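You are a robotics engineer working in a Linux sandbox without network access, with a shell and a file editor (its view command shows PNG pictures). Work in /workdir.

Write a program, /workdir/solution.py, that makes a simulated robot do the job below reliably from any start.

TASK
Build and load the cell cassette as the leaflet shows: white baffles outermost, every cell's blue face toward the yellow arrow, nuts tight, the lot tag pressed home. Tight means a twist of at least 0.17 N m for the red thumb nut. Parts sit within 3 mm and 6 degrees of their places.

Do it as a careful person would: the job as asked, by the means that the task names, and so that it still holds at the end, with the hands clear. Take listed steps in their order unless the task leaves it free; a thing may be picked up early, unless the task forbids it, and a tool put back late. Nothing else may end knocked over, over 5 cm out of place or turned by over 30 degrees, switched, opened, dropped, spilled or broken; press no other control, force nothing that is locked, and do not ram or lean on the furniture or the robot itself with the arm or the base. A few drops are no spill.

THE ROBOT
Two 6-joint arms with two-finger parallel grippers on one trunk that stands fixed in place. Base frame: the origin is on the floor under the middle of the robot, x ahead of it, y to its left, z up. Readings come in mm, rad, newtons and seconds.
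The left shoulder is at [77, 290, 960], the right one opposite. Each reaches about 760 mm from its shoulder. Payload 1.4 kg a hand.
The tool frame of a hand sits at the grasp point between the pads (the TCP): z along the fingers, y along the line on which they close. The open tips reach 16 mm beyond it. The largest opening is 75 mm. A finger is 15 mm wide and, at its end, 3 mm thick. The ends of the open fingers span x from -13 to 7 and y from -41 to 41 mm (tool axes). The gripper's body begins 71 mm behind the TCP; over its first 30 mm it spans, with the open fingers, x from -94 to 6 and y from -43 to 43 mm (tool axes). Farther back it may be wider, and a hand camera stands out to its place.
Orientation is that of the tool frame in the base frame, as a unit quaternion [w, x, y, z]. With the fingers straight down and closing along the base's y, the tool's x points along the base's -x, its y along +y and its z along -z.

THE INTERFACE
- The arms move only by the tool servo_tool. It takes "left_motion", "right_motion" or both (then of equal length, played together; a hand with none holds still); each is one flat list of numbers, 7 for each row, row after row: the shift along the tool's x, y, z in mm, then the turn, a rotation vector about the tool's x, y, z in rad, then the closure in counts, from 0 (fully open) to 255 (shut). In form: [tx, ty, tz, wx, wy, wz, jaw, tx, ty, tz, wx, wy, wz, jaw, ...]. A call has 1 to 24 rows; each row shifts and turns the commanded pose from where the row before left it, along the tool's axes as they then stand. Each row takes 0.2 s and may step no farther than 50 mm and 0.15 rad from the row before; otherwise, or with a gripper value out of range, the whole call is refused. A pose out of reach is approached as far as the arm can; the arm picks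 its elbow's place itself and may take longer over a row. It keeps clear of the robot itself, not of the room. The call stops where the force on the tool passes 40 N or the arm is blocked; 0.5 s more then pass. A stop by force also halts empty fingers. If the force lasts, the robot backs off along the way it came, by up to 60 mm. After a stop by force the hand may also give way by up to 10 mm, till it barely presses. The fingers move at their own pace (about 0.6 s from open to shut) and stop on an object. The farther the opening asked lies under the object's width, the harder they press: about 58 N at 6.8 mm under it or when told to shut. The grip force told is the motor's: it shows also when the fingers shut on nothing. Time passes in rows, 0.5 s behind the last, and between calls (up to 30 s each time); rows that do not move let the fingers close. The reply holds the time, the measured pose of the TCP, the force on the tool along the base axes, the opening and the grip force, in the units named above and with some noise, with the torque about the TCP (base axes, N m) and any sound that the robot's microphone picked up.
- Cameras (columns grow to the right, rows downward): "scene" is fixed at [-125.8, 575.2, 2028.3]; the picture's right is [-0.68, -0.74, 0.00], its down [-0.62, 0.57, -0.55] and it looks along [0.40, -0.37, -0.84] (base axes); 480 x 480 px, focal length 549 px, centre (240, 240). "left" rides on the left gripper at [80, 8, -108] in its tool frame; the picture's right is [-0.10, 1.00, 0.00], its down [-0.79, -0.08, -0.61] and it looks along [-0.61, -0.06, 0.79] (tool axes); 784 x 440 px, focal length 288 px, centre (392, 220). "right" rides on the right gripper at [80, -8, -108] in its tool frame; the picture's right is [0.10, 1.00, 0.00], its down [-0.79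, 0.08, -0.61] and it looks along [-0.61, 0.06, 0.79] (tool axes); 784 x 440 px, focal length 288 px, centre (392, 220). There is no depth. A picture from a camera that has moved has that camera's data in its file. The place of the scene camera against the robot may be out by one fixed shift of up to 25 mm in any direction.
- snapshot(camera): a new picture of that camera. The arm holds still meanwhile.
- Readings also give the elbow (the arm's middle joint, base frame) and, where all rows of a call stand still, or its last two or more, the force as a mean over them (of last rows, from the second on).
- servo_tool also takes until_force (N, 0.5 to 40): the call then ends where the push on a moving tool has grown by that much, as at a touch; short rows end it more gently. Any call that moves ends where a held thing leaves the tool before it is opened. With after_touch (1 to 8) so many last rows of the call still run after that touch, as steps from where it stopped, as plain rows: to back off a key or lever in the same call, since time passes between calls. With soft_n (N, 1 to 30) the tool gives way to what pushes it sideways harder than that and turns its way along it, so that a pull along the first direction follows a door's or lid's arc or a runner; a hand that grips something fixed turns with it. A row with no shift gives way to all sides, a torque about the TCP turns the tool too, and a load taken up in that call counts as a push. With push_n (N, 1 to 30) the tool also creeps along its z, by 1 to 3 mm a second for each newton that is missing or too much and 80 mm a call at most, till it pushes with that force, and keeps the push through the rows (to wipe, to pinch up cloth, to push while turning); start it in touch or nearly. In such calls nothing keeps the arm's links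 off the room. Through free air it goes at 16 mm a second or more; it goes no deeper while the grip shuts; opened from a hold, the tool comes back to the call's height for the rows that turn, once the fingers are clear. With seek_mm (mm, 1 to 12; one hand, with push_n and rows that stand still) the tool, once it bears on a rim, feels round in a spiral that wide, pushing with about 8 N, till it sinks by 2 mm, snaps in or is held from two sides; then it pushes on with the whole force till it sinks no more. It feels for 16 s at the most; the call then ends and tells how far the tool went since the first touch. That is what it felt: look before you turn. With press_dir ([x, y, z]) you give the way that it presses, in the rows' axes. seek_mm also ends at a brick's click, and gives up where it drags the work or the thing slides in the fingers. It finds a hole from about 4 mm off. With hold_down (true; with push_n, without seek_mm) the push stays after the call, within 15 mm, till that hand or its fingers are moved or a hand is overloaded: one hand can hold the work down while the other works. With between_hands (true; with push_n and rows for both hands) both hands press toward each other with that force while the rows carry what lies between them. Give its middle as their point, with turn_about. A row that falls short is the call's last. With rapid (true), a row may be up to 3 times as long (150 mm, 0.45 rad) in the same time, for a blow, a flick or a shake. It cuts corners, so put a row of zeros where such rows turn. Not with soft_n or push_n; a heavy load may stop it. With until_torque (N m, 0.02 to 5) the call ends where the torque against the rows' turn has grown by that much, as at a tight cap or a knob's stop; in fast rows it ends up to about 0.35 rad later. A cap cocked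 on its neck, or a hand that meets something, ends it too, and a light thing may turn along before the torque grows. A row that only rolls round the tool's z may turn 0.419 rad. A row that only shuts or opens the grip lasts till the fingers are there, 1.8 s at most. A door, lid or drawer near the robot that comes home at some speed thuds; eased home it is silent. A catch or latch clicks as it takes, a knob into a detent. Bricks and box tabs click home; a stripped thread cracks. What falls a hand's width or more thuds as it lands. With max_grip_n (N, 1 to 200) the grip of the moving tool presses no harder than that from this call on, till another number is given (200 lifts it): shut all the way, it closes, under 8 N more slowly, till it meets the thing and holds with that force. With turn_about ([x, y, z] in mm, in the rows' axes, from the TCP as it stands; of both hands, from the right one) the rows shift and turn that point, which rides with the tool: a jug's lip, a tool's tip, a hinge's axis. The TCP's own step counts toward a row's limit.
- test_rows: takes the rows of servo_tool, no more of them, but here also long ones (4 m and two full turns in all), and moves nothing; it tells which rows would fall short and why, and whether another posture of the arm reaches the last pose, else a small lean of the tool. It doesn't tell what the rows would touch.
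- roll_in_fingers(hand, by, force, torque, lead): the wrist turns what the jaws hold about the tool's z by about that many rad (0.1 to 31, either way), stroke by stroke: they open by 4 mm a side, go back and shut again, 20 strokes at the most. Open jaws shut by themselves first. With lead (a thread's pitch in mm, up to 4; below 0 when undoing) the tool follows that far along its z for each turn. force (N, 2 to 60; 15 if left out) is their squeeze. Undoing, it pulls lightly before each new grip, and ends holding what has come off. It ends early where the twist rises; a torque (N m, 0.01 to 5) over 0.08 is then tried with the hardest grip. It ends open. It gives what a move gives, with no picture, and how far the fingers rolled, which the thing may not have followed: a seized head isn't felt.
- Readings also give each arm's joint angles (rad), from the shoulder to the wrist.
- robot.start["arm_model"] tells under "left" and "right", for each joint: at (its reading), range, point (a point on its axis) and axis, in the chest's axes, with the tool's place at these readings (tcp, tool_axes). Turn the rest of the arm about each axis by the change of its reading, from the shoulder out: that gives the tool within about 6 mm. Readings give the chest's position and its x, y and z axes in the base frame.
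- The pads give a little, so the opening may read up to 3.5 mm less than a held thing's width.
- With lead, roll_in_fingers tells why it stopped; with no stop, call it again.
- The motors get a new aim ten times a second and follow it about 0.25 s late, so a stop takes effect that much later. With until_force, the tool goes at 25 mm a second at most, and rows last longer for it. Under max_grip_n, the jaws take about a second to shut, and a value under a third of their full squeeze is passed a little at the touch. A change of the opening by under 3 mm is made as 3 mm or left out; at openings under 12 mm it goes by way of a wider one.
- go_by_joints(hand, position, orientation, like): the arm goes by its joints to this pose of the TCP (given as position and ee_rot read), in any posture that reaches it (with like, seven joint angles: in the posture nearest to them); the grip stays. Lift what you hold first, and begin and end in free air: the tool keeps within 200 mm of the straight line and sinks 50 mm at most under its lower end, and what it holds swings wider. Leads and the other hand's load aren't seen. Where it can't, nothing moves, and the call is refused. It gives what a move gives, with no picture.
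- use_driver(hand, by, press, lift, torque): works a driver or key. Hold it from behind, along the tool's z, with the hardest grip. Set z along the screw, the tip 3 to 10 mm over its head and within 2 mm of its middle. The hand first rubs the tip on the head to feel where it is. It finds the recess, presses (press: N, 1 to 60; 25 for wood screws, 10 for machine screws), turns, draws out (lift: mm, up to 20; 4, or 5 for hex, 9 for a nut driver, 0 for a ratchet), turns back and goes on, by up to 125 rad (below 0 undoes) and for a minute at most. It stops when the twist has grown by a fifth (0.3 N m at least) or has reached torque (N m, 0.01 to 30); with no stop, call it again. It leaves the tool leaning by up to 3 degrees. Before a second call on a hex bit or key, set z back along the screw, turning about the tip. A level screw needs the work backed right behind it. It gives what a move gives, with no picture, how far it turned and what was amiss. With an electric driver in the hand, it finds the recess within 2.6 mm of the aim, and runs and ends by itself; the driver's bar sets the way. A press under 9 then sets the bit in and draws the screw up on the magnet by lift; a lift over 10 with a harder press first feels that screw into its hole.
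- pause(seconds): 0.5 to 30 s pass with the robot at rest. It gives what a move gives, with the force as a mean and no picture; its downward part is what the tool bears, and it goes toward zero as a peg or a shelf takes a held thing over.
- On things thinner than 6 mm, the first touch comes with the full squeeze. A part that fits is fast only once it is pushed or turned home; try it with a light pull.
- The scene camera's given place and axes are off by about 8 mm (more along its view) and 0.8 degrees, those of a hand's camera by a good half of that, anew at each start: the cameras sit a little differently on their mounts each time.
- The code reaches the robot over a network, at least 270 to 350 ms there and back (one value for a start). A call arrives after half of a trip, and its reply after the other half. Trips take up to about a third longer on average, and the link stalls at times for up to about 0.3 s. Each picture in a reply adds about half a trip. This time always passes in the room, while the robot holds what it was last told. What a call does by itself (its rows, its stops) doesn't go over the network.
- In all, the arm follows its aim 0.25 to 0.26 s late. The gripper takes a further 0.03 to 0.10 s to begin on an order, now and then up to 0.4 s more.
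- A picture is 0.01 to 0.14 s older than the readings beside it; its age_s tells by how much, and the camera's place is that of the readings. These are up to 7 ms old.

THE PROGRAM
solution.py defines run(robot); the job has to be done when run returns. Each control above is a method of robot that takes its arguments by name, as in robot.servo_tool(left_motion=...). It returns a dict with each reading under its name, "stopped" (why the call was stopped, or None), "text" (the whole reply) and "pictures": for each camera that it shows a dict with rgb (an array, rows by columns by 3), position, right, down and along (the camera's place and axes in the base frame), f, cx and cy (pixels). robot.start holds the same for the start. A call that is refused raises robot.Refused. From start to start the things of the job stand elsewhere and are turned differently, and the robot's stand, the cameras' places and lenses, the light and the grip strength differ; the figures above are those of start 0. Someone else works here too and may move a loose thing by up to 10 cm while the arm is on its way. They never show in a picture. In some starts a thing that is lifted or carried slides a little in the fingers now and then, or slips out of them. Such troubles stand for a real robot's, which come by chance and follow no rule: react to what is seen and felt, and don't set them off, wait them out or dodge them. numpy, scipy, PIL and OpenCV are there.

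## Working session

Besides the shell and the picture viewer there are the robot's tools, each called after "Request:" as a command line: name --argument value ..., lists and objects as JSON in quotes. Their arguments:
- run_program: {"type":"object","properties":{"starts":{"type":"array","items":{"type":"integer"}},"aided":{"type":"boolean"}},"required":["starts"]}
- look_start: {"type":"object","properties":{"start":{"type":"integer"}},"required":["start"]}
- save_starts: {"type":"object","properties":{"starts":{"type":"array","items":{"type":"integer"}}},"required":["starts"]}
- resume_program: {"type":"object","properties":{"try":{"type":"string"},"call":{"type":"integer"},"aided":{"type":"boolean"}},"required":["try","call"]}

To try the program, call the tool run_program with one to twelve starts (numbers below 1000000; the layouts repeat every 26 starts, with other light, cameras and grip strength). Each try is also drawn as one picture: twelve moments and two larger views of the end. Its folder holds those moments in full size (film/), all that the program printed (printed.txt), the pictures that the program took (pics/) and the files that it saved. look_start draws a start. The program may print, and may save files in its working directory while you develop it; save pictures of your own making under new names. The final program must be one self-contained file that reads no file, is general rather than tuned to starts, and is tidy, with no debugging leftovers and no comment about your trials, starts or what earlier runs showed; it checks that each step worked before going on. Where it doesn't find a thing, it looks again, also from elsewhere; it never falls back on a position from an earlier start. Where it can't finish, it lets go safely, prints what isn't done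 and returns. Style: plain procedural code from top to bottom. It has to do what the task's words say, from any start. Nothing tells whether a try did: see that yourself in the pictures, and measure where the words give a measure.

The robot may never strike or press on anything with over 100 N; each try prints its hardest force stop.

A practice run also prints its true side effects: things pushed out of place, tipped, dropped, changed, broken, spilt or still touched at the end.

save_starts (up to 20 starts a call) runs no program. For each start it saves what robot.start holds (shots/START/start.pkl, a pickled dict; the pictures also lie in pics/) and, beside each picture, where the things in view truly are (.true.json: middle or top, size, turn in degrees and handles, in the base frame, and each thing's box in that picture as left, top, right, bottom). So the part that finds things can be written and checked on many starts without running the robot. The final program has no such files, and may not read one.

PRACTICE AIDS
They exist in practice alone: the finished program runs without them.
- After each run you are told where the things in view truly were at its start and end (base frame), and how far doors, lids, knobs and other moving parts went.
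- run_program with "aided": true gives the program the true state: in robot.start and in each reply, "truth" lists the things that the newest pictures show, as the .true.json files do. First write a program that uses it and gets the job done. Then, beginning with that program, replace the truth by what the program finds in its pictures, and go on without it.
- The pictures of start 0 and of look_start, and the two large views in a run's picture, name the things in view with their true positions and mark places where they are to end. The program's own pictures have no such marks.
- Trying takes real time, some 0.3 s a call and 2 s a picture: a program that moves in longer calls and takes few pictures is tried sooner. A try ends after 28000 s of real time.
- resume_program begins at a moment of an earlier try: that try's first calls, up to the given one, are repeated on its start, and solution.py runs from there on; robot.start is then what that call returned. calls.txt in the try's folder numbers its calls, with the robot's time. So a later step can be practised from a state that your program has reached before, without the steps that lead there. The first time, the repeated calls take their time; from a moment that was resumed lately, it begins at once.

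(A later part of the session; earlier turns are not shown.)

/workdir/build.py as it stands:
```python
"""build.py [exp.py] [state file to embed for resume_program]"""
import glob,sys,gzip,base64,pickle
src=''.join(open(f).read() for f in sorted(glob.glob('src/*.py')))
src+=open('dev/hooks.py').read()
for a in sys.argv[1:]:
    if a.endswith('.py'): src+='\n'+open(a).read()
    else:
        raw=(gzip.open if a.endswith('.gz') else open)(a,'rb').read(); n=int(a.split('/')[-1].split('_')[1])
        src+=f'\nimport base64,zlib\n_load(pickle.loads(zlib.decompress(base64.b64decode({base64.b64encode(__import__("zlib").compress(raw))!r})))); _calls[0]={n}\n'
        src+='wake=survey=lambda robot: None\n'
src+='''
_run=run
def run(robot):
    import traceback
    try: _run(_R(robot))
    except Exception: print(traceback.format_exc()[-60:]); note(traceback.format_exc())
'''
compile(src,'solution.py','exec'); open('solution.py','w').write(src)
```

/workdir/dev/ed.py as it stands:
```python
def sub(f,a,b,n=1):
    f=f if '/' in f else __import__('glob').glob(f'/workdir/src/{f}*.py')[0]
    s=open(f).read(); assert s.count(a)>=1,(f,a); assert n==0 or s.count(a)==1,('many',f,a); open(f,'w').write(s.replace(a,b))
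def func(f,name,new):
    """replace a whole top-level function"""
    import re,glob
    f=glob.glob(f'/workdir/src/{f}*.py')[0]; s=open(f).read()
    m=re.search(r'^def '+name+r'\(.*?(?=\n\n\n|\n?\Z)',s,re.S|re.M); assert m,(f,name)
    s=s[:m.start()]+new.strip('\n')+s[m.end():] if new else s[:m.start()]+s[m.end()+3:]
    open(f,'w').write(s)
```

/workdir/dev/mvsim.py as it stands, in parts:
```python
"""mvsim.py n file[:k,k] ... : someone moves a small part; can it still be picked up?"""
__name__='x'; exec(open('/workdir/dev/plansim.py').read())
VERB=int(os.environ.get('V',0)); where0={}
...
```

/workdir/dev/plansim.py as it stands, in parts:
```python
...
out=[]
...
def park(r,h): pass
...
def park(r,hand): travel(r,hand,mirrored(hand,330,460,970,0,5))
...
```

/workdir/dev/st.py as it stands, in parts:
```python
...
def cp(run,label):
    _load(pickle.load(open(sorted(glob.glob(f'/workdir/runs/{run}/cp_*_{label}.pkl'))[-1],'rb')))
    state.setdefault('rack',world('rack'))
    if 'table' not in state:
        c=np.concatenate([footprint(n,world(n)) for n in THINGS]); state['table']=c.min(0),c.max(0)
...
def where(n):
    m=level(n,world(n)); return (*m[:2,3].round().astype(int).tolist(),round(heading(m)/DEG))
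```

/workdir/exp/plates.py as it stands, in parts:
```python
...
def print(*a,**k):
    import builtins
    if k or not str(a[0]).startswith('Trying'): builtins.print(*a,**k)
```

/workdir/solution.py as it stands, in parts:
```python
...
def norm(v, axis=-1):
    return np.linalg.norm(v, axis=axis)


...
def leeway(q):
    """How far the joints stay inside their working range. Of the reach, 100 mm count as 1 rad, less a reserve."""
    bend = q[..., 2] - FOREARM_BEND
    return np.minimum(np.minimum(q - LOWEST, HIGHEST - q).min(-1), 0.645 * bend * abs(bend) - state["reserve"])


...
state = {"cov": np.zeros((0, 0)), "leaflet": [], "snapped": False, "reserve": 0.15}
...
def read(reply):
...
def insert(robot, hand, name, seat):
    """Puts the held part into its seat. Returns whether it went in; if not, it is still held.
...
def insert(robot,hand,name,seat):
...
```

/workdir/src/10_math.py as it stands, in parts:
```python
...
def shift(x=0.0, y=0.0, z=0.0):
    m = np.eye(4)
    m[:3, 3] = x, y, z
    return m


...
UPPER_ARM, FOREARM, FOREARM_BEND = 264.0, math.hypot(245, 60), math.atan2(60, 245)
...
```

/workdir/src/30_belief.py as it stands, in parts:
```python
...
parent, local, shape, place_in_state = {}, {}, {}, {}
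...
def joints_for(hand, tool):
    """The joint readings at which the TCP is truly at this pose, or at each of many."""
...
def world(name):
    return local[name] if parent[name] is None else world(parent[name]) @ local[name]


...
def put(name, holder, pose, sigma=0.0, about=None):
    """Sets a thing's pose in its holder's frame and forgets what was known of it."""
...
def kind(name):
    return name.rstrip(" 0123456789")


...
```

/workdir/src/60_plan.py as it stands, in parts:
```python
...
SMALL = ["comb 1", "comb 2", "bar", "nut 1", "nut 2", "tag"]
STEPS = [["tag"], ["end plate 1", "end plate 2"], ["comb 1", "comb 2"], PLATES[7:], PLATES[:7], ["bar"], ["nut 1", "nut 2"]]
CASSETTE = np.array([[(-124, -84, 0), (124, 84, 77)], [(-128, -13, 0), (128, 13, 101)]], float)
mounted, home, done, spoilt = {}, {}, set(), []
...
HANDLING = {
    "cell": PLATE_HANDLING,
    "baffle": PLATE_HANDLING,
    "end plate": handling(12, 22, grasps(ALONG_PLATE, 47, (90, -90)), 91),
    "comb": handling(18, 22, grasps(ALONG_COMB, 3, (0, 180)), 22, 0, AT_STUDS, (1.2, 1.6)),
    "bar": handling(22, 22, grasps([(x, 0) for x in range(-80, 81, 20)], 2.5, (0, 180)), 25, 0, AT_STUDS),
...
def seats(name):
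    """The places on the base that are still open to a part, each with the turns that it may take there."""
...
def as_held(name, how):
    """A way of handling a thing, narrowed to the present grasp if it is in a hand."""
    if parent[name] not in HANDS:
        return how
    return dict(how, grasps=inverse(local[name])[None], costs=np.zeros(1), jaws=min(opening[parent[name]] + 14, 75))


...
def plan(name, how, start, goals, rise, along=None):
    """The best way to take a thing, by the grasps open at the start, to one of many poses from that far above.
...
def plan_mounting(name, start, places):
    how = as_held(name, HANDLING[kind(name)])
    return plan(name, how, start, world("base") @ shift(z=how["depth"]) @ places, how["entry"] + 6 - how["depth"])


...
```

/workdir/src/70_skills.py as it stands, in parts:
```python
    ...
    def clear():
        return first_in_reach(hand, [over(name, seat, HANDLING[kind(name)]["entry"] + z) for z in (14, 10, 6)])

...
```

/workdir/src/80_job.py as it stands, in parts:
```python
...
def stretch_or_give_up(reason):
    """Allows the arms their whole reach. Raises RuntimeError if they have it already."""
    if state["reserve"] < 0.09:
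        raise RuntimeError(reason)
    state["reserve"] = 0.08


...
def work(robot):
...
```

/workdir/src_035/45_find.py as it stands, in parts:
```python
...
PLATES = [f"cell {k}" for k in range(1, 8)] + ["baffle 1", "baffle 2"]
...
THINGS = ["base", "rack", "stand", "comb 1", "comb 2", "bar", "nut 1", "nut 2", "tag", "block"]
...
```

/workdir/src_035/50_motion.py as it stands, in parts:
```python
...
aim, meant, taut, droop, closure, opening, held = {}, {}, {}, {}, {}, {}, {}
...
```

```bash
cd /workdir && cat src/10_math.py | sed -n 60,143p; cat dev/hooks.py | head -90; ls runs/036_start121 | head -20; sed -n 100,112p runs/036_start121/calls.txt | cut -c1-200
```

```text
def twist(v):
    """The pose that shifts by v[:3] and turns by the rotation vector v[3:]."""
    return frame(cv2.Rodrigues(np.array(v[3:], float))[0], v[:3])


def untwist(m):
    return np.r_[m[:3, 3], Rotation.from_matrix(m[:3, :3]).as_rotvec()]


def adjoint(m):
    """Carries a small twist from the frame m into the frame in which m is given."""
    a = np.zeros((6, 6))
    a[:3, :3] = a[3:, 3:] = m[:3, :3]
    a[:3, 3:] = np.cross(m[:3, 3], m[:3, :3].T).T
    return a


def heading(m):
    return math.atan2(m[1, 0], m[0, 0])


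def wrap(angle):
    return (angle + math.pi) % (2 * math.pi) - math.pi


def norm(v, axis=-1):
    return np.linalg.norm(v, axis=axis)


def spread(mm, degrees):
    """Standard deviations of a twist, from one or three shifts and one or three turns."""
    return np.r_[np.broadcast_to(mm, 3), np.broadcast_to(degrees, 3) * DEG]


DOWN = turn(Y, math.pi)


def tool_at(x, y, z, azimuth=0.0, lean=0.0):
    """A tool pose whose fingers lean from straight down toward the azimuth, away from the camera."""
    return shift(x, y, z) @ turn(Z, azimuth) @ turn(Y, -lean) @ DOWN


# ---------------------------------------------------------------- kinematics

UPPER_ARM, FOREARM, FOREARM_BEND = 264.0, math.hypot(245, 60), math.atan2(60, 245)
LOWEST = np.array([-2.0, -1.3, 0.42, -1.38, 0.2, -1.92])
HIGHEST = np.array([2.4, 1.9, 2.8, 1.40, 2.94, 1.92])


def forward(hand, q):
    """The pose of the TCP as the robot reckons it from the six joints."""
    s = SIDE[hand]
    return (shift(60, 300 * s, 960) @ turn(Z, -s * q[0]) @ shift(20) @ turn(Y, q[1]) @ shift(z=UPPER_ARM)
            @ turn(Y, q[2] - math.pi / 2) @ shift(245, 0, 60) @ turn(Y, q[3] - math.pi / 2) @ shift(z=-74)
            @ turn(X, s * (q[4] - math.pi / 2)) @ turn(Z, s * q[5]) @ DOWN @ shift(44, 0, 166.3))


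def backward(hand, tool):
    """The joints for one or many poses of the TCP. Beyond reach the elbow comes out below its straight angle."""
    s = SIDE[hand]
    tx, tz = np.moveaxis(tool[..., :3, 0], -1, 0), np.moveaxis(tool[..., :3, 2], -1, 0)
    wx, wy, wz = np.moveaxis(tool[..., :3, :] @ (-44, 0, -166.3, 1) - (60, 300 * s, 960), -1, 0)
    azimuth = np.arctan2(wy, wx)
    ca, sa = np.cos(azimuth), np.sin(azimuth)
    side = np.arcsin(np.clip(ca * tz[1] - sa * tz[0], -1, 1))
    pitch = np.arctan2(ca * tz[0] + sa * tz[1], -tz[2])
    cp, sp = np.cos(pitch), np.sin(pitch)
    out, up = np.hypot(wx, wy) - 74 * sp - 20, wz + 74 * cp
    cosine = (out ** 2 + up ** 2 - UPPER_ARM ** 2 - FOREARM ** 2) / (2 * UPPER_ARM * FOREARM)
    bend = np.arccos(np.clip(cosine, -1, 1))
    shoulder = np.arctan2(out, up) - np.arctan2(FOREARM * np.sin(bend), UPPER_ARM + FOREARM * np.cos(bend))
    elbow = bend + FOREARM_BEND - np.sqrt(2 * np.maximum(0, cosine - 1))
    level = np.array([-cp * ca, -cp * sa, -sp])
    roll = np.arctan2((tx * np.cross(tz, level, axis=0)).sum(0), (tx * level).sum(0))
    return np.stack([-s * azimuth, shoulder, elbow, math.pi - pitch - shoulder - elbow,
                     math.pi / 2 + s * side, -s * roll], -1)


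def leeway(q):
    """How far the joints stay inside their working range. Of the reach, 100 mm count as 1 rad, less a reserve."""
    bend = q[..., 2] - FOREARM_BEND
    return np.minimum(np.minimum(q - LOWEST, HIGHEST - q).min(-1), 0.645 * bend * abs(bend) - state["reserve"])


# DEV
import pickle, time, os
_t0=time.time(); _last=[0]; CAP=3500; STEPCAP=700
_log=open('log.txt','w'); _n=[0]; _calls=[0]
np.set_printoptions(precision=2,suppress=True,linewidth=200)
def note(*a):
    print(_calls[0],state.get('reply',{}).get('time_s'),*[round(float(x),2) if isinstance(x,(float,np.floating)) else x for x in a],file=_log,flush=True)
_EXTRA=('mounted','astray','done','home','fallen')
_DICTS=('parent','local','place_in_state','arm_error','joints','seen_from','table_colour','listed_mount','listed_shift','aim','meant','taut','droop','closure','opening','held')
def _dump():
    g=globals(); d={k:dict(g[k]) for k in _DICTS}; d['shape']=list(shape)
    d['state']={k:(v if k!='reply' else {a:b for a,b in v.items() if a not in('pictures','arm_model')}) for k,v in state.items() if k not in('view','truth')}
    for k in _EXTRA: d[k]=g[k]
    return d
def _load(d):
    g=globals()
    if 'left body' not in shape:
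        listed_mount.update(d['listed_mount'])
        for h in HANDS: add_hand(h)
    keep={n:(parent[n],local[n]) for n in shape if n not in d['parent'] and kind(n) not in MODELS}
    for k in _DICTS: g[k].clear(); g[k].update(d.get(k,{h:np.zeros(3) for h in HANDS}))
    for n in list(shape):
        if n not in d['shape'] and n not in keep: del shape[n]
    for n in d['shape']:
        if n not in shape: shape[n]=MODELS[kind(n)]
    state.clear(); state['snapped']=False; state['reserve']=0.15; state['leaflet']=place_leaflet(np.float64(d.get('leaflet',[])).reshape(-1,2)); state.update(d['state']); spoilt.clear()
    for n in keep: put(n,*keep[n])
    for k in g.get('_EXTRA',()):
        g[k].clear(); (g[k].extend if isinstance(g[k],list) else g[k].update)(d.get(k,()))
def checkpoint(label):
    note('CHECKPOINT',label,'wall',int(time.time()-_t0),'cpu',int(time.process_time())); _last[0]=state['reply']['time_s']; pickle.dump(_dump(),open(f'cp_{_calls[0]:04d}_{label.replace(" ","")}.pkl','wb'))
_mv=make_view
def make_view(hand,pic,width):
    import gzip
    d=_dump(); d['pic']={k:v for k,v in pic.items() if k!='rgb'}; d['args']=(hand,width)
    if _calls[0] not in _n:
        with gzip.open(f'st_{_calls[0]:04d}_{hand}.gz','wb',1) as f: pickle.dump(d,f)
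    _n.append(_calls[0])
    v=_mv(hand,pic,width); v['rgb']=pic['rgb']; v['call']=_calls[0]; return v
_TN={'cell':'solar','baffle':'baffle','end plate':'end plate','comb':'comb','bar':'bar','nut':'nut','tag':'tag'}
def _truth():
    T=state.get('truth') or []
    if isinstance(T,dict): T=T.get('things') or sum([v if isinstance(v,list) else [] for v in T.values()],[])
    b=[t for t in T if t['name']=='cassette base']
    if b: state['tb']=b[0]
    if 'tb' not in state or 'base' not in shape: return
    b=state['tb']; B=on_table(*b['centre'][:2],b['yaw']*DEG)@shift(13)
    for n in shape:
        if kind(n) in _TN and (parent[n] in HANDS or parent[n]=='base' and n not in done):
            me=carry(inverse(world('base')),middle(n)); c=[(carry(inverse(B),t['centre']),t) for t in T if _TN[kind(n)] in t['name']]
            if c:
                p,t=min(c,key=lambda c:norm(c[0]-me))
                if norm(p[:2])<200 and norm(p-me)<40: note('   TRUE',n,p.round(1),'err',(me-p).round(1),'tilt',t.get('tilt'))
def trace(view,label=''):
    try: _truth()
    except Exception as e: note('truth?',repr(e))
    im=cv2.resize(view['rgb'],None,fx=2,fy=2,interpolation=cv2.INTER_CUBIC); im=(255*(im/max(1,np.percentile(view['rgb'],99.5))).clip(0,1)**.7).astype(np.uint8)
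    for i,n in enumerate(n for n in shape if n.split()[0] not in HANDS):
        uv=project(view,carry(inverse(world(view['hand']+' eye'))@world(n),visible(view,n)['at']))
        for u,v in uv: cv2.circle(im,(int(((u+.5)*2-.5)*16),int(((v+.5)*2-.5)*16)),14,[(255,0,0),(0,255,0),(255,0,255)][i%3],-1,cv2.LINE_AA,4)
    im=im[::-1,::-1,::-1].copy(); cv2.putText(im,f"{view['call']} {view['hand']} {label}",(8,30),0,1,(0,255,255),2)
    cv2.imwrite(f"ov_{view['call']:04d}.jpg",im,[cv2.IMWRITE_JPEG_QUALITY,85])
class _R:
    def __init__(s,r): s.r=r; s.start=r.start; s.Refused=r.Refused
    def __getattr__(s,k):
        def f(**kw):
            o=getattr(s.r,k)(**kw); _calls[0]+=1
            if o.get('time_s',0)>min(CAP,_last[0]+STEPCAP): raise SystemError('dev cap')
            if o.get('truth'): state['truth']=o['truth']
            extra=[l for l in o['text'].split('\n') if 'reach' in l or l and not l.startswith(('left','right','chest','time_s','truth','stops so far'))]
            if extra and k!='snapshot': note('TEXT',k,' | '.join(extra)[:400])
            return o
        return f
calls.txt
cp_0020_survey.pkl
cp_0043_tag.pkl
cp_0065_tag.pkl
cp_0236_tag.pkl
cp_0246_tag.pkl
cp_0260_tag.pkl
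cp_0280_tag.pkl
cp_0292_tag.pkl
cp_0343_tag.pkl
cp_0397_tag.pkl
cp_0449_tag.pkl
cp_0472_tag.pkl
cp_0489_tag.pkl
cp_0497_tag.pkl
cp_0513_tag.pkl
cp_0521_tag.pkl
cp_0562_tag.pkl
cp_0583_tag.pkl
film
100 256.7 s servo_tool
101 259.1 s servo_tool
102 259.4 s snapshot
103 262.7 s servo_tool
104 265.1 s servo_tool
105 267.5 s servo_tool
106 267.8 s snapshot
107 271.2 s servo_tool
108 273.6 s servo_tool
109 276.0 s servo_tool
110 276.3 s snapshot
111 279.1 s servo_tool
112 280.1 s servo_tool
```

```bash
cd /workdir && export OMP_NUM_THREADS=1 OPENBLAS_NUM_THREADS=1 && python build.py >/dev/null && cat > /tmp/j.py <<'EOF'
import gzip,pickle,numpy as np,glob,os,sys
os.chdir('/tmp')
sys.path.insert(0,'/workdir')
import solution as S
np.set_printoptions(precision=3,suppress=True,linewidth=200)
for f in sorted(glob.glob('/workdir/runs/036_start121/st_0*_left.gz'))[:45]:
    d=pickle.load(gzip.open(f))
    q=d['joints']['left']; S.state['reserve']=0.15
    print(os.path.basename(f), q, 'lee',round(float(S.leeway(q)),3),'droop',d['droop']['left']*1000,'miss',(d['meant']['left']-q)*1000, d['state']['reserve'])
EOF
python /tmp/j.py | cut -c1-220
```

```text
st_0004_left.gz [0.736 0.164 1.636 1.265 1.619 0.561] lee 0.135 droop [-2.458  1.634 -2.499  2.577 -1.31  -3.466] miss [-2.614  2.523 -3.445  3.485 -1.835 -4.581] 0.15
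st_0006_left.gz [0.313 0.295 1.509 0.922 1.668 0.206] lee 0.478 droop [ 0.285 -2.46  -7.53   1.681 -1.705 -2.061] miss [ 2.429 -5.223 -3.295 -2.72  -1.298  0.887] 0.15
st_0008_left.gz [-0.172 -0.096  1.841  1.218  1.566 -0.2  ] lee 0.182 droop [ 2.539  4.806 -1.779  4.007  1.392  0.977] miss [2.004 8.265 4.85  3.281 2.89  3.658] 0.15
st_0010_left.gz [-0.533  0.278  1.494  1.048  1.367 -0.69 ] lee 0.352 droop [ 0.692 -1.311 -5.998  4.684 -1.433 -0.504] miss [-1.723 -7.597 -2.05  -1.474 -2.656 -2.069] 0.15
st_0022_left.gz [-0.302  0.247  2.255  0.567  1.597 -0.269] lee 0.545 droop [-4.901 -6.81   4.032  0.404 -2.064 -3.837] miss [-5.878 -5.138  9.575 -3.794 -0.877 -2.607] 0.15
st_0024_left.gz [-0.468  0.191  2.308  0.579  1.599  0.607] lee 0.492 droop [ 0.763 -0.03   2.8   -4.605 -1.665  2.91 ] miss [ 5.552  7.018 -1.494 -4.611  0.429  7.647] 0.15
st_0028_left.gz [ 0.6    0.772  1.378  0.914  1.583 -0.914] lee 0.486 droop [-3.362  2.779 -4.6   -2.101  3.301 -1.046] miss [-3.618  2.745 -7.073  2.064  6.407 -3.269] 0.15
st_0032_left.gz [ 0.597  0.822  1.417  0.824  1.586 -0.922] lee 0.576 droop [-2.728  1.473 -1.481  0.539  2.246  1.419] miss [ 0.943 -1.361  1.803  1.018  0.926  2.623] 0.15
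st_0043_left.gz [ 0.614  0.707  1.5    0.834  1.601 -0.906] lee 0.566 droop [-2.728  1.473 -1.481  0.539  2.246  1.419] miss [ 4.898 -0.355 -7.376  2.368 -6.545  0.988] 0.15
st_0045_left.gz [-0.315  0.206  2.293  0.577  1.593 -0.279] lee 0.507 droop [ 0.503 -1.294  0.001  0.574  4.834  4.457] miss [ 3.74  -3.492  2.356 -0.972  3.414  3.368] 0.15
st_0047_left.gz [-0.457  0.241  2.284  0.553  1.594  0.421] lee 0.516 droop [ 5.254 -9.689  3.813  3.281  6.449  8.293] miss [ 5.337 -9.016  4.476  1.923  2.413  3.541] 0.15
st_0051_left.gz [-0.446  0.317  2.328  0.428  1.596  0.431] lee 0.472 droop [-1.568 -7.379  3.154 -1.755  5.199 -1.616] miss [-2.698  4.071  2.526 -4.522 -0.101 -7.923] 0.15
st_0055_left.gz [-0.442  0.317  2.336  0.419  1.596  0.42 ] lee 0.464 droop [-1.568 -7.379  3.154 -1.755  5.199 -1.616] miss [-1.113  5.462 -5.22   5.187  0.147 -1.102] 0.15
st_0057_left.gz [-0.698  0.697  1.694  0.669  1.61   1.156] lee 0.731 droop [  1.367   2.637 -10.736  10.237  -4.085   2.222] miss [  2.693  10.993 -15.563  13.996  -9.821   4.271] 0.15
st_0065_left.gz [-0.7    0.651  1.638  0.788  1.609  1.162] lee 0.612 droop [ 1.699 -0.802 -5.56   7.039  0.638  2.036] miss [ 1.85   1.378 -5.382  1.5    0.483 -1.005] 0.15
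st_0067_left.gz [-0.527  0.708  1.522  0.849  1.593 -0.497] lee 0.551 droop [-3.118 -2.908 -4.151 -0.494  4.249  0.402] miss [-4.748 -3.247  3.305 -9.642  4.018 -0.599] 0.15
st_0069_left.gz [-0.638  0.717  1.501  0.854  1.604  0.439] lee 0.546 droop [ 2.759 -2.151 -0.045 -4.806  0.662  6.679] miss [ 5.321  1.194  3.47  -3.657 -4.958  6.136] 0.15
st_0071_left.gz [-0.917  1.064  1.135  1.243  1.155  0.866] lee 0.157 droop [ 0.853 -4.236  5.907 -7.978  0.181  4.515] miss [-2.21  -2.08   6.331 -3.536 -1.438 -2.656] 0.15
st_0074_left.gz [-0.891  1.068  1.236  1.127  1.14   0.888] lee 0.273 droop [ 1.196 -4.205  4.266 -5.146 -0.076  4.173] miss [ 0.576  1.672 -5.376  7.287 -0.573 -1.427] 0.15
st_0078_left.gz [-0.891  1.074  1.222  1.131  1.142  0.884] lee 0.269 droop [ 1.196 -4.205  4.266 -5.146 -0.076  4.173] miss [-0.237 -1.771  3.695  6.43  -2.08  -0.808] 0.15
st_0082_left.gz [ 0.468  1.186  0.858  0.684  0.64  -1.146] lee 0.096 droop [ -6.826  10.383 -18.459  11.549  -3.162  -2.447] miss [ -8.038  13.508 -20.274  13.979  -2.988  -4.548] 0.15
st_0086_left.gz [ 0.488  1.288  0.669  0.802  0.697 -1.161] lee -0.031 droop [ -5.125   9.013 -25.414  10.659   4.634  -1.437] miss [ -0.692 -14.7    34.504 -20.733  -1.171   4.843] 0.15
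st_0089_left.gz [ 0.489  1.282  0.697  0.772  0.696 -1.144] lee -0.015 droop [ -5.125   9.013 -25.414  10.659   4.634  -1.437] miss [ 2.502  9.439 -5.588 -4.522  6.736 -9.048] 0.15
st_0096_left.gz [ 0.491  1.299  0.659  0.798  0.707 -1.133] lee -0.037 droop [ -5.125   9.013 -25.414  10.659   4.634  -1.437] miss [ 0.367 27.409 18.922 14.557 26.849 -7.942] 0.15
st_0098_left.gz [ 0.493  1.293  0.654  0.8    0.706 -1.133] lee -0.039 droop [ -7.16    5.141 -20.315  15.842   5.582  -1.275] miss [-1.901 -0.694 -1.979 10.983  1.483 -0.202] 0.15
st_0102_left.gz [ 0.495  1.271  0.699  0.768  0.707 -1.135] lee -0.014 droop [ -4.842   4.789 -15.187   8.991   5.688   0.464] miss [-2.149 -2.192  7.894 -7.635  1.075  2.709] 0.15
st_0106_left.gz [ 0.488  1.256  0.751  0.733  0.717 -1.121] lee 0.018 droop [ -1.862   2.772 -21.883  10.558  -1.745  -3.513] miss [  5.819   1.26  -15.525   6.265  -8.318  -4.956] 0.15
st_0110_left.gz [ 0.496  1.242  0.754  0.726  0.706 -1.122] lee 0.02 droop [ -5.228   8.927 -29.001  15.917   1.593  -1.525] miss [-0.757  4.809  3.009 -2.447  4.233  0.202] 0.15
st_0113_left.gz [ 0.496  1.254  0.758  0.703  0.707 -1.115] lee 0.023 droop [ -5.228   8.927 -29.001  15.917   1.593  -1.525] miss [-0.896 -0.275 14.689 -6.56   4.959  0.589] 0.15
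st_0115_left.gz [ 0.497  1.237  0.724  0.748  0.71  -1.109] lee 0.001 droop [-5.904  4.087 -3.299 -2.85   1.421 -3.748] miss [ -0.617  -3.326  22.259 -15.521  -0.034  -3.423] 0.15
st_0119_left.gz [ 0.49   1.233  0.798  0.69   0.706 -1.113] lee 0.051 droop [-4.258  0.49  -8.889  7.252  4.81  -1.069] miss [ 1.52  -3.812 -7.972  6.443  7.062  5.331] 0.15
st_0122_left.gz [ 0.491  1.224  0.82   0.667  0.708 -1.095] lee 0.067 droop [-4.258  0.49  -8.889  7.252  4.81  -1.069] miss [  2.403  13.386 -12.624   3.548   5.992 -10.415] 0.15
st_0129_left.gz [ 0.493  1.207  0.851  0.654  0.717 -1.094] lee 0.091 droop [-4.258  0.49  -8.889  7.252  4.81  -1.069] miss [ 0.238 36.409  1.16  20.319 27.235  2.97 ] 0.15
st_0131_left.gz [ 0.497  1.19   0.845  0.687  0.718 -1.093] lee 0.086 droop [ -7.493  -3.132 -15.242   5.889   4.097   0.868] miss [-3.358 -5.753 -1.382 -6.129 -1.191  2.318] 0.15
st_0135_left.gz [ 0.5    1.216  0.818  0.656  0.715 -1.082] lee 0.066 droop [-5.097  4.093 -5.913  3.132  2.898  0.08 ] miss [ 0.732  3.343 -5.474 10.573 -2.647 -7.464] 0.15
st_0139_left.gz [ 0.502  1.232  0.794  0.681  0.712 -1.093] lee 0.048 droop [ -5.529   7.99  -19.501  11.388   3.193  -0.196] miss [ -0.765  -6.62   14.46  -14.545   0.601   5.426] 0.15
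st_0142_left.gz [ 0.502  1.235  0.797  0.67   0.712 -1.081] lee 0.05 droop [ -5.529   7.99  -19.501  11.388   3.193  -0.196] miss [ -0.691   0.43   18.702 -22.778   1.187  -2.956] 0.15
st_0149_left.gz [ 0.503  1.231  0.801  0.684  0.716 -1.071] lee 0.053 droop [ -5.529   7.99  -19.501  11.388   3.193  -0.196] miss [ 0.982 29.477 20.025 -5.907 27.04  -1.084] 0.15
st_0153_left.gz [ 0.507  1.211  0.802  0.71   0.718 -1.063] lee 0.053 droop [ -7.046   1.339 -28.039  11.599   4.075  -2.027] miss [-2.769 -2.972 -5.362 -2.019 -0.283 -3.752] 0.15
st_0157_left.gz [ 0.487  1.211  0.815  0.675  0.709 -1.1  ] lee 0.063 droop [ -5.681  14.927 -28.17   15.418   1.176  -3.865] miss [ 1.022  5.458  3.333  1.429 -2.071 -3.249] 0.15
st_0161_left.gz [ 0.485  1.224  0.825  0.669  0.706 -1.104] lee 0.07 droop [ -1.963  10.517 -30.273  16.294   2.608   4.752] miss [ 4.648 -6.247 -1.933  1.689  2.895  5.726] 0.15
st_0165_left.gz [ 0.489  1.217  0.83   0.664  0.709 -1.098] lee 0.075 droop [ -4.746  10.601 -29.3    18.053   1.228   0.276] miss [  0.826   2.196 -12.662   9.381  -0.793  -0.174] 0.15
st_0168_left.gz [ 0.491  1.216  0.836  0.653  0.711 -1.093] lee 0.079 droop [ -4.746  10.601 -29.3    18.053   1.228   0.276] miss [-0.439 12.498 -7.562 -0.834 -2.513 -2.427] 0.15
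st_0175_left.gz [ 0.492  1.209  0.845  0.651  0.718 -1.082] lee 0.086 droop [ -4.746  10.601 -29.3    18.053   1.228   0.276] miss [ 0.562 32.719  9.122 18.56  29.528 -4.778] 0.15
st_0177_left.gz [ 0.495  1.181  0.847  0.672  0.72  -1.068] lee 0.088 droop [ -7.052  18.619 -41.398  24.651  -0.046 -10.356] miss [ -2.352   8.024 -12.038   6.718  -1.585 -11.799] 0.15
```

```bash
cd /workdir && export OMP_NUM_THREADS=1 OPENBLAS_NUM_THREADS=1 && cat > /tmp/j2.py <<'EOF'
import gzip,pickle,numpy as np,glob,os,sys,re
os.chdir('/tmp')
sys.path.insert(0,'/workdir')
import solution as S
np.set_printoptions(precision=2,suppress=True,linewidth=200)
rows=[]
for run in sorted(glob.glob('/workdir/runs/03[456]_start*')):
    if not os.path.exists(run+'/log.txt'): continue
    L=open(run+'/log.txt').read().splitlines()
    arr=[]
    for l in L:
        w=l.split()
        if len(w)<3: continue
        if w[2]=='arrive':
            arr.append((w[3],np.array([float(x) for x in re.findall(r'-?\d+\.?\d*(?:e-?\d+)?',l[l.index('['):])])))
        elif w[2]=='hover':
            hand=arr[-1][0]; f=f'{run}/st_{int(w[0]):04d}_{hand}.gz'
            if os.path.exists(f):
                d=pickle.load(gzip.open(f)); q=d['joints'][hand]
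                bend=q[2]-S.FOREARM_BEND
                rows.append((64.5*bend*abs(bend),np.linalg.norm(arr[-1][1][:3]),w[3]=='tag',abs(q[4]-np.pi/2),os.path.basename(run)))
            arr=[]
R=np.array([r[:4] for r in rows],float)
print(len(R))
for lo,hi in ((0,10),(10,15),(15,20),(20,25),(25,30),(30,40),(40,60),(60,100),(100,400)):
    m=(R[:,0]>=lo)&(R[:,0]<hi)
    if m.any(): print(lo,hi,m.sum(),'median',np.median(R[m,1]).round(2),'p90',np.percentile(R[m,1],90).round(2),'max',R[m,1].max().round(2),'tag n',int(R[m,2].sum()), 'runs',len({r[4] for r,k in zip(rows,m) if k}))
import collections
T=collections.defaultdict(list)
for r in rows:
    if r[2]: T[r[4]].append(r)
for k,v in T.items(): print(k,len(v),'reach',round(np.mean([x[0] for x in v])),'side',round(np.mean([x[3] for x in v]),2),'miss',round(np.mean([x[1] for x in v]),2))
EOF
python /tmp/j2.py | cut -c1-220
```

```text
603
0 10 10 median 2.34 p90 3.84 max 5.83 tag n 3 runs 3
10 15 8 median 2.16 p90 4.38 max 4.46 tag n 2 runs 4
15 20 17 median 1.26 p90 4.29 max 6.43 tag n 5 runs 9
20 25 38 median 1.81 p90 4.37 max 6.45 tag n 14 runs 13
25 30 35 median 1.02 p90 2.72 max 5.51 tag n 2 runs 16
30 40 100 median 1.23 p90 3.5 max 5.51 tag n 2 runs 20
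40 60 142 median 1.04 p90 3.1 max 4.97 tag n 3 runs 23
60 100 103 median 0.9 p90 1.9 max 3.37 tag n 8 runs 23
100 400 150 median 0.8 p90 1.57 max 2.92 tag n 86 runs 27
034_start105 1 reach 283 side 0.83 miss 0.62
034_start106 5 reach 25 side 0.71 miss 2.0
034_start107 2 reach 261 side 0.81 miss 0.87
034_start108 19 reach 209 side 0.66 miss 0.97
034_start109 1 reach 268 side 0.91 miss 0.36
034_start110 1 reach 175 side 0.96 miss 0.35
034_start111 3 reach 104 side 0.42 miss 1.9
034_start112 1 reach 32 side 0.85 miss 0.84
034_start113 2 reach 297 side 0.87 miss 1.04
034_start114 3 reach 63 side 0.89 miss 1.48
034_start115 2 reach 294 side 0.03 miss 0.94
035_start116 1 reach 27 side 0.99 miss 0.6
035_start117 1 reach 56 side 0.5 miss 0.57
035_start118 1 reach 82 side 0.76 miss 0.8
035_start119 2 reach 309 side 0.77 miss 0.75
035_start120 1 reach 280 side 0.05 miss 1.37
035_start121 21 reach 124 side 0.85 miss 0.99
035_start122 4 reach 71 side 0.71 miss 1.76
035_start123 2 reach 60 side 0.65 miss 1.14
035_start124 1 reach 277 side 0.86 miss 1.0
035_start125 2 reach 264 side 0.96 miss 0.51
035_start126 4 reach 250 side 0.95 miss 0.49
035_start127 1 reach 298 side 0.73 miss 0.22
036_start105 2 reach 76 side 0.97 miss 1.44
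036_start108 4 reach 293 side 0.75 miss 0.93
036_start110 9 reach 183 side 0.92 miss 0.88
036_start121 17 reach 20 side 0.86 miss 2.71
036_start122 1 reach 41 side 0.64 miss 0.57
036_start123 6 reach 244 side 0.04 miss 0.72
036_start124 1 reach 275 side 0.85 miss 1.31
036_start127 4 reach 302 side 0.74 miss 0.62
```

```bash
cd /workdir && cat ps.sh; cat dev/plansim.py; ls runs | head -100 | tr '\n' ' '
```

```text
#!/bin/bash
# ps.sh layouts... : plansim on two cores
export OMP_NUM_THREADS=1 OPENBLAS_NUM_THREADS=1
for s in "$@"; do ls -d runs/*_start$s | while read d; do ls $d/cp_*survey.pkl >/dev/null 2>&1 && basename $d; done | tail -1; done | xargs -P2 -n1 timeout 400 python dev/plansim.py 2>&1 | sed -E 's/ \([-0-9, ]+\)->\([-0-9, ]+\)( \||$)/,/g; s/ by (base|rack|end plate [12]) (left|right)//g; s/aside //g; s/DRAG //g; s/\([-0-9, ]+\)->/>/g' | cut -c1-${W:-420}
"""plansim.py run ... : runs the job logic with ideal skills from a survey checkpoint"""
exec(open('/workdir/dev/st.py').read())
out=[]
def wake(r): pass
def survey(r): pass
def examine(r,n): return True
def park(r,h): pass
def recover(r): pass
def pick(r,hand,name,hold,how): put(name,hand,inverse(hold)); held[hand]=name; out.append(f'aside {name} {where0[name]}' )
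def set_down(r,hand,spot): n=held.pop(hand); put(n,None,spot); out[-1]+=f'->{where(n)}'
def transfer(r,name,hand,hold,seat): put(name,'base',seat); mounted[name]=seat
def fasten(r,n): return True
def drag(robot,way,blockers,handle,hand,hold):
    name=root(handle)
    for other in blockers:
        if not stop_over(robot, other, list(footprint(name, way, 14)), False): out.append('NOPLACE '+other); raise LookupError("no place for " + other)
    a=where(name); put(name,None,way[-1]); out.append(f'DRAG {name} {a}->{where(name)} by {handle} {hand} [{len(done)}]')
def travel(r,hand,pose): set_joints(hand,joints_in_reach(hand,pose))
def park(r,hand): travel(r,hand,mirrored(hand,330,460,970,0,5))
def take(r,hand,name,hold,how): put(name,hand,inverse(hold)); held[hand]=name; out.append('H'+hand[0])
def set_jaws(*a,**k): pass
back_off=check_hold=slide=arrive=expect=set_jaws
def look(*a,**k): return {}
def inspect(r,n,*a,**k):
    if n in astray: astray.discard(n); out.append(f'RAKED {n} {where(n)} {dict(held)}')
def pick(r,hand,name,hold,how):
    travel(r,hand,ABOVE@world(name)@hold); put(name,hand,inverse(hold)); held[hand]=name; out.append(f'aside {name} {where0.get(name)}')
def set_down(r,hand,spot): n=held.pop(hand); put(n,None,spot); out[-1]+=f'->{where(n)}'; park(r,hand)
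def transfer(r,name,hand,hold,seat): put(name,'base',seat); mounted[name]=seat; held.pop(hand,None); park(r,hand)
if __name__=='__main__':
  VERB=int(os.environ.get('V',0))
  for r in sys.argv[1:]:
    cp(r,'survey'); c=np.concatenate([footprint(n,world(n)) for n in THINGS]); state['table']=c.min(0)-(0,80),c.max(0)+(0,80); out.clear(); t=time.time(); where0={n:where(n) for n in THINGS}
    try: work(None); res='OK'
    except RuntimeError as e: res='FAIL '+str(e)
    print(r,res,round(time.time()-t),'s:',' | '.join(out),flush=True)
003_start1 004_start0 005_start0 006_start0 007_start0 008_start0 009_start0 009_start1 009_start2 010_start0 010_start1 011_start0 011_start1 012_start0 012_start11 012_start13 012_start14 012_start15 012_start22 012_start3 012_start8 013_start0 013_start1 013_start2 013_start3 014_start0 015_start0 015_start10 015_start11 015_start12 015_start13 015_start14 015_start4 015_start5 015_start6 015_start7 015_start8 015_start9 016_start10 016_start7 017_start7 018_start7 019_start0 019_start6 020_start0 021_start0 022_start0 023_start0 024_start6 024_start7 025_start0 026_start0 026_start4 026_start6 026_start7 027_start0 027_start1 027_start15 027_start16 027_start17 027_start18 027_start19 027_start2 027_start3 027_start4 027_start6 027_start7 028_start1 028_start11 028_start13 028_start14 028_start20 028_start21 028_start22 028_start23 028_start24 028_start25 028_start5 028_start8 029_start0 029_start1 029_start11 029_start14 029_start20 029_start23 029_start24 029_start3 030_start1 030_start11 030_start13 030_start14 030_start20 030_start21 030_start22 030_start23 030_start25 030_start3 030_start5 030_start8 031_start26 
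```

```bash
cd /workdir && export OMP_NUM_THREADS=1 OPENBLAS_NUM_THREADS=1 && cat > /tmp/e2.py <<'EOF'
exec(open('/workdir/dev/ed.py').read())
func('60','supposing','''@contextlib.contextmanager
def sparing(reach):
    """For planning: keeps this much more of the arms' reach in reserve for a while."""
    before = state["reserve"]
    state["reserve"] += reach
    try:
        yield
    finally:
        state["reserve"] = before


@contextlib.contextmanager
def supposing(name, pose, gone=()):
    """For planning: lets a thing lie at about this pose on the table for a while, and others be out of the way."""
    before = dict(parent), dict(local)
    parent[name], local[name] = None, pose
    local.update({other: shift(5000) for other in gone})
    try:
        with sparing(0.04):
            yield
    finally:
        parent.update(before[0])
        local.update(before[1])
''')
func('60','plan_mounting','''def plan_mounting(name, start, places):
    """The best way to one of these seats. A stretched arm is too unsteady for the tag, unless nothing else is left."""
    how = as_held(name, HANDLING[kind(name)])
    with sparing(0.12 * (name == "tag" and state["reserve"] > 0.13)):
        return plan(name, how, start, world("base") @ shift(z=how["depth"]) @ places, how["entry"] + 6 - how["depth"])
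''')
EOF
python /tmp/e2.py && grep -n -B3 -A3 "def sparing" src/60_plan.py && cat dev/st.py | head -30
```

```text
191-
192-@contextlib.contextmanager
193-@contextlib.contextmanager
194:def sparing(reach):
195-    """For planning: keeps this much more of the arms' reach in reserve for a while."""
196-    before = state["reserve"]
197-    state["reserve"] += reach
import glob,pickle,gzip,sys,time,os,json
_src=''.join(open(f).read() for f in sorted(glob.glob('/workdir/src/*.py')))
exec(compile(_src,'src','exec'))
_h=open('/workdir/dev/hooks.py').read()
exec(_h[_h.index('_EXTRA'):_h.index('def checkpoint')]); exec(open('/workdir/dev/lib.py').read().split('\n',2)[2])
def cp(run,label):
    _load(pickle.load(open(sorted(glob.glob(f'/workdir/runs/{run}/cp_*_{label}.pkl'))[-1],'rb')))
    state.setdefault('rack',world('rack'))
    if 'table' not in state:
        c=np.concatenate([footprint(n,world(n)) for n in THINGS]); state['table']=c.min(0),c.max(0)
_J={}
def rgb_of(run,pic):
    if run not in _J: _J[run]=[(f,json.load(open(f))) for f in sorted(glob.glob(f'/workdir/runs/{run}/pics/*t.json'))]
    f=min(_J[run],key=lambda fj:norm(np.array(fj[1]['position'])-pic['position'])+100*norm(np.array(fj[1]['along'])-pic['along']))[0]
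    return cv2.imread(f[:-4]+'png')[...,::-1].copy()
def st(run,call):
    f=glob.glob(f'/workdir/runs/{run}/st_{call:04d}_*.gz')[0]; d=pickle.load(gzip.open(f)); _load(d); h,w=d['args']
    pic=dict(d['pic']); pic['rgb']=rgb_of(run,pic); v=make_view(h,pic,w); v['rgb']=pic['rgb']; return v
def where(n):
    m=level(n,world(n)); return (*m[:2,3].round().astype(int).tolist(),round(heading(m)/DEG))
```

```bash
cd /workdir && export OMP_NUM_THREADS=1 OPENBLAS_NUM_THREADS=1 && grep -n '"reserve"' src/*.py | head -20 && cat > /tmp/e3.py <<'EOF'
exec(open('/workdir/dev/ed.py').read())
sub('60','@contextlib.contextmanager\n@contextlib.contextmanager\n','@contextlib.contextmanager\n')
sub('60','''    with sparing(0.12 * (name == "tag" and state["reserve"] > 0.13)):''','''    with sparing(state["tag reserve"] * (name == "tag")):''')
sub('60','''A stretched arm is too unsteady for the tag, unless nothing else is left.''','''The tag needs a steadier arm, so less reach, than the others.''')
sub('80','''    state["reserve"] = 0.08
''','''    state["reserve"], state["tag reserve"] = 0.08, 0.0
''')
EOF
python /tmp/e3.py; sed -n 1,40p src/10_math.py; grep -n "^state" -A3 src/*.py
```

```text
src/10_math.py:143:    return np.minimum(np.minimum(q - LOWEST, HIGHEST - q).min(-1), 0.645 * bend * abs(bend) - state["reserve"])
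src/30_belief.py:8:state = {"cov": np.zeros((0, 0)), "leaflet": [], "snapped": False, "reserve": 0.15}
src/60_plan.py:196:    before = state["reserve"]
src/60_plan.py:197:    state["reserve"] += reach
src/60_plan.py:201:        state["reserve"] = before
src/60_plan.py:245:    with sparing(0.12 * (name == "tag" and state["reserve"] > 0.13)):
src/80_job.py:156:    if state["reserve"] < 0.09:
src/80_job.py:158:    state["reserve"] = 0.08
src/80_job.py:197:        state["reserve"] = min(state["reserve"] + 0.04 * stretched, 0.23)
"""Builds and loads the cell cassette.

Every part has a small model made of convex solids. The hand cameras fit these models to the edges
and colours in their pictures, and one Kalman filter keeps the poses of the parts together with the
errors of the arms and of the camera mounts. Lengths are in mm, angles in rad unless they say
otherwise, and a pose is a 4 x 4 matrix.
"""
import contextlib
import itertools
import math

import cv2
import numpy as np
from scipy.optimize import linear_sum_assignment
from scipy.spatial import ConvexHull
from scipy.spatial.transform import Rotation

HANDS = ("left", "right")
SIDE = {"left": 1, "right": -1}
OTHER = {"left": "right", "right": "left"}
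TABLE = 740.0
DEG = math.pi / 180
X, Y, Z = 0, 1, 2
rng = np.random.default_rng(0)


# ---------------------------------------------------------------- poses

def frame(rot, at):
    m = np.eye(4)
    m[:3, :3], m[:3, 3] = rot, at
    return m


def shift(x=0.0, y=0.0, z=0.0):
    m = np.eye(4)
    m[:3, 3] = x, y, z
    return m


src/30_belief.py:8:state = {"cov": np.zeros((0, 0)), "leaflet": [], "snapped": False, "reserve": 0.15}
src/30_belief.py-9-ARM_SPREAD = np.r_[np.full(6, 3.5 * DEG), np.full(3, 2 * DEG), spread(40, 0.5)]
src/30_belief.py-10-ARM_MISFIT = spread(1.0, 0.2)
src/30_belief.py-11-
```

```bash
cd /workdir && export OMP_NUM_THREADS=1 OPENBLAS_NUM_THREADS=1 && cat > /tmp/e4.py <<'EOF'
exec(open('/workdir/dev/ed.py').read())
sub('30','"reserve": 0.15}','"reserve": 0.15, "tag reserve": 0.12}')
EOF
python /tmp/e4.py; sed -i "s/state\['reserve'\]=0.15;/state['reserve']=0.15; state['tag reserve']=0.12;/" dev/hooks.py
cat > dev/tagplan.py <<'EOF'
"""tagplan.py margin run ... : the tag step with ideal skills"""
import sys
M=float(sys.argv.pop(1)); RUNS=sys.argv[1:]
_p=open('/workdir/dev/plansim.py').read(); exec(_p[:_p.index("if __name__")])
VERB=0
del STEPS[1:]
_S=[["end plate 1", "end plate 2"], ["comb 1", "comb 2"], PLATES[7:], PLATES[:7], ["bar"], ["nut 1", "nut 2"]]
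_pr=prospect
def prospect(n,p):
    STEPS.extend(_S)
    try: return _pr(n,p)
    finally: del STEPS[1:]
def transfer(r,name,hand,hold,seat):
    q=joints_for(hand,world('base')@shift(z=13)@seat@hold); b=q[2]-FOREARM_BEND
    out.append(f'MOUNT {hand} reach {64.5*b*b:.0f} side {q[4]-1.57:.2f} res {state["reserve"]:.2f}')
    put(name,'base',seat); mounted[name]=seat; held.pop(hand,None); park(r,hand); state['snapped']=True
for r in RUNS:
    cp(r,'survey'); state['reserve']=0.15; state['tag reserve']=M; out.clear(); t=time.time(); where0={n:where(n) for n in THINGS}
    try: work(None); res='OK'
    except RuntimeError as e: res='FAIL '+str(e)
    print(r,res,round(time.time()-t),'s:',' | '.join(o if o.startswith('MOUNT') else ' '.join(o.split()[:2]) for o in out),flush=True)
EOF
R=$(cd runs; ls -d 034_* 035_* 036_start121 036_start122 032_start{55,66,68,69,70,71,73,76}); (timeout 550 python dev/tagplan.py 0 $R > /tmp/tp0.txt 2>&1 &) ; timeout 550 python dev/tagplan.py 0.12 $R > /tmp/tp1.txt 2>&1; sleep 5; paste -d'\n' /tmp/tp0.txt /tmp/tp1.txt | cut -c1-170
```

```text
Traceback (most recent call last):
Traceback (most recent call last):
  File "/workdir/dev/tagplan.py", line 18, in <module>
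  File "/workdir/dev/tagplan.py", line 18, in <module>
    cp(r,'survey'); state['reserve']=0.15; state['tag reserve']=M; out.clear(); t=time.time(); where0={n:where(n) for n in THINGS}
  File "<string>", line 7, in cp
  File "<string>", line 7, in cp
IndexError: list index out of range
IndexError: list index out of range
```

```bash
cd /workdir && export OMP_NUM_THREADS=1 OPENBLAS_NUM_THREADS=1 && R=$(cd runs; ls 034_*/cp_*survey.pkl 035_*/cp_*survey.pkl 036_start12[12]/cp_*survey.pkl 032_start{55,66,68,69,70,71,73,76}/cp_*survey.pkl | cut -d/ -f1); (timeout 550 python dev/tagplan.py 0 $R > /tmp/tp0.txt 2>&1 &) ; timeout 550 python dev/tagplan.py 0.12 $R > /tmp/tp1.txt 2>&1; sleep 5; paste -d'\n' /tmp/tp0.txt /tmp/tp1.txt | cut -c1-170
```

```text
034_start104 OK 0 s: MOUNT left reach 248 side 0.80 res 0.15
034_start104 OK 0 s: MOUNT left reach 248 side 0.80 res 0.15
034_start105 OK 3 s: aside tag | MOUNT left reach 288 side 0.84 res 0.15
034_start105 OK 3 s: aside tag | MOUNT left reach 288 side 0.84 res 0.15
034_start106 OK 20 s: aside bar | aside nut | DRAG base | MOUNT left reach 40 side -0.73 res 0.15
034_start106 OK 21 s: aside bar | aside nut | DRAG base | MOUNT left reach 40 side -0.73 res 0.15
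034_start107 OK 1 s: aside tag | MOUNT left reach 260 side -0.97 res 0.15
034_start107 OK 1 s: aside tag | MOUNT left reach 260 side -0.97 res 0.15
034_start108 OK 2 s: aside tag | MOUNT left reach 148 side 0.71 res 0.15
034_start108 OK 2 s: aside tag | MOUNT left reach 148 side 0.71 res 0.15
034_start109 OK 1 s: aside tag | MOUNT left reach 268 side -0.90 res 0.15
034_start109 OK 1 s: aside tag | MOUNT left reach 268 side -0.90 res 0.15
034_start110 OK 0 s: MOUNT left reach 168 side 0.96 res 0.15
034_start110 OK 0 s: MOUNT left reach 168 side 0.96 res 0.15
034_start111 OK 1 s: aside tag | MOUNT left reach 275 side 0.98 res 0.15
034_start111 OK 1 s: aside tag | MOUNT left reach 275 side 0.98 res 0.15
034_start112 OK 25 s: aside bar | aside nut | DRAG base | aside tag | MOUNT right reach 323 side 0.02 res 0.15
034_start112 OK 25 s: aside bar | aside nut | DRAG base | aside tag | MOUNT right reach 323 side 0.02 res 0.15
034_start113 OK 1 s: aside tag | MOUNT left reach 296 side -0.86 res 0.15
034_start113 OK 1 s: aside tag | MOUNT left reach 296 side -0.86 res 0.15
034_start114 OK 13 s: aside bar | DRAG base | MOUNT left reach 41 side -0.88 res 0.15
034_start114 OK 13 s: aside bar | DRAG base | MOUNT left reach 41 side -0.88 res 0.15
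034_start115 OK 2 s: aside tag | MOUNT left reach 22 side 0.65 res 0.15
034_start115 OK 2 s: aside tag | MOUNT left reach 160 side -0.75 res 0.15
035_start116 OK 1 s: aside tag | MOUNT left reach 28 side -0.98 res 0.15
035_start116 OK 25 s: aside bar | DRAG base | aside tag | MOUNT left reach 249 side 0.54 res 0.15
035_start117 OK 1 s: aside tag | MOUNT right reach 62 side 0.50 res 0.15
035_start117 OK 1 s: aside tag | MOUNT left reach 303 side 0.93 res 0.15
035_start118 OK 20 s: aside bar | Hl | RAKED tag | RAKED tag | Hr->(594, -496, | aside tag | MOUNT right reach 271 side 0.46 res 0.15
035_start118 OK 59 s: aside bar | Hl | RAKED tag | RAKED tag | Hr->(379, -158, | aside comb | RAKED tag | aside tag | MOUNT left reach 85 side 0.76 res 0.15
035_start119 OK 1 s: aside tag | MOUNT left reach 305 side -0.78 res 0.15
035_start119 OK 1 s: aside tag | MOUNT left reach 305 side -0.78 res 0.15
035_start120 OK 17 s: aside comb | aside bar | DRAG base | aside tag | MOUNT right reach 177 side -0.35 res 0.15
035_start120 OK 14 s: aside comb | aside bar | DRAG base | aside tag | MOUNT right reach 295 side 0.01 res 0.15
035_start121 OK 17 s: aside comb | aside bar | DRAG base | aside tag | MOUNT left reach 179 side 0.86 res 0.15
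035_start121 OK 15 s: aside bar | DRAG base | aside tag | MOUNT left reach 97 side -0.94 res 0.15
035_start122 OK 1 s: aside tag | MOUNT right reach 41 side -0.69 res 0.15
035_start122 OK 1 s: aside tag | MOUNT right reach 41 side -0.69 res 0.15
035_start123 OK 0 s: MOUNT left reach 68 side 0.66 res 0.15
035_start123 OK 0 s: MOUNT left reach 68 side 0.66 res 0.15
035_start124 OK 1 s: aside tag | MOUNT left reach 271 side 0.85 res 0.15
035_start124 OK 1 s: aside tag | MOUNT left reach 271 side 0.85 res 0.15
035_start125 OK 1 s: aside tag | MOUNT left reach 270 side -0.94 res 0.15
035_start125 OK 1 s: aside tag | MOUNT left reach 270 side -0.94 res 0.15
035_start126 OK 11 s: aside tag | aside tag | MOUNT left reach 243 side -0.95 res 0.15
035_start126 OK 7 s: aside tag | aside tag | MOUNT left reach 243 side -0.95 res 0.15
035_start127 OK 1 s: aside tag | MOUNT left reach 301 side 0.72 res 0.15
035_start127 OK 1 s: aside tag | MOUNT left reach 301 side 0.72 res 0.15
036_start121 OK 19 s: aside comb | aside bar | DRAG base | aside tag | MOUNT left reach 140 side 0.91 res 0.15
036_start121 OK 9 s: aside bar | DRAG base | aside tag | MOUNT left reach 107 side -0.92 res 0.15
036_start122 OK 1 s: aside tag | MOUNT right reach 40 side -0.69 res 0.15
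036_start122 OK 1 s: aside tag | MOUNT right reach 40 side -0.69 res 0.15ls: cannot access '032_start55/cp_*survey.pkl': No such file or directory
ls: cannot access '032_start66/cp_*survey.pkl': No such file or directory
ls: cannot access '032_start68/cp_*survey.pkl': No such file or directory
ls: cannot access '032_start69/cp_*survey.pkl': No such file or directory
ls: cannot access '032_start70/cp_*survey.pkl': No such file or directory
ls: cannot access '032_start71/cp_*survey.pkl': No such file or directory
ls: cannot access '032_start73/cp_*survey.pkl': No such file or directory
ls: cannot access '032_start76/cp_*survey.pkl': No such file or directory
```

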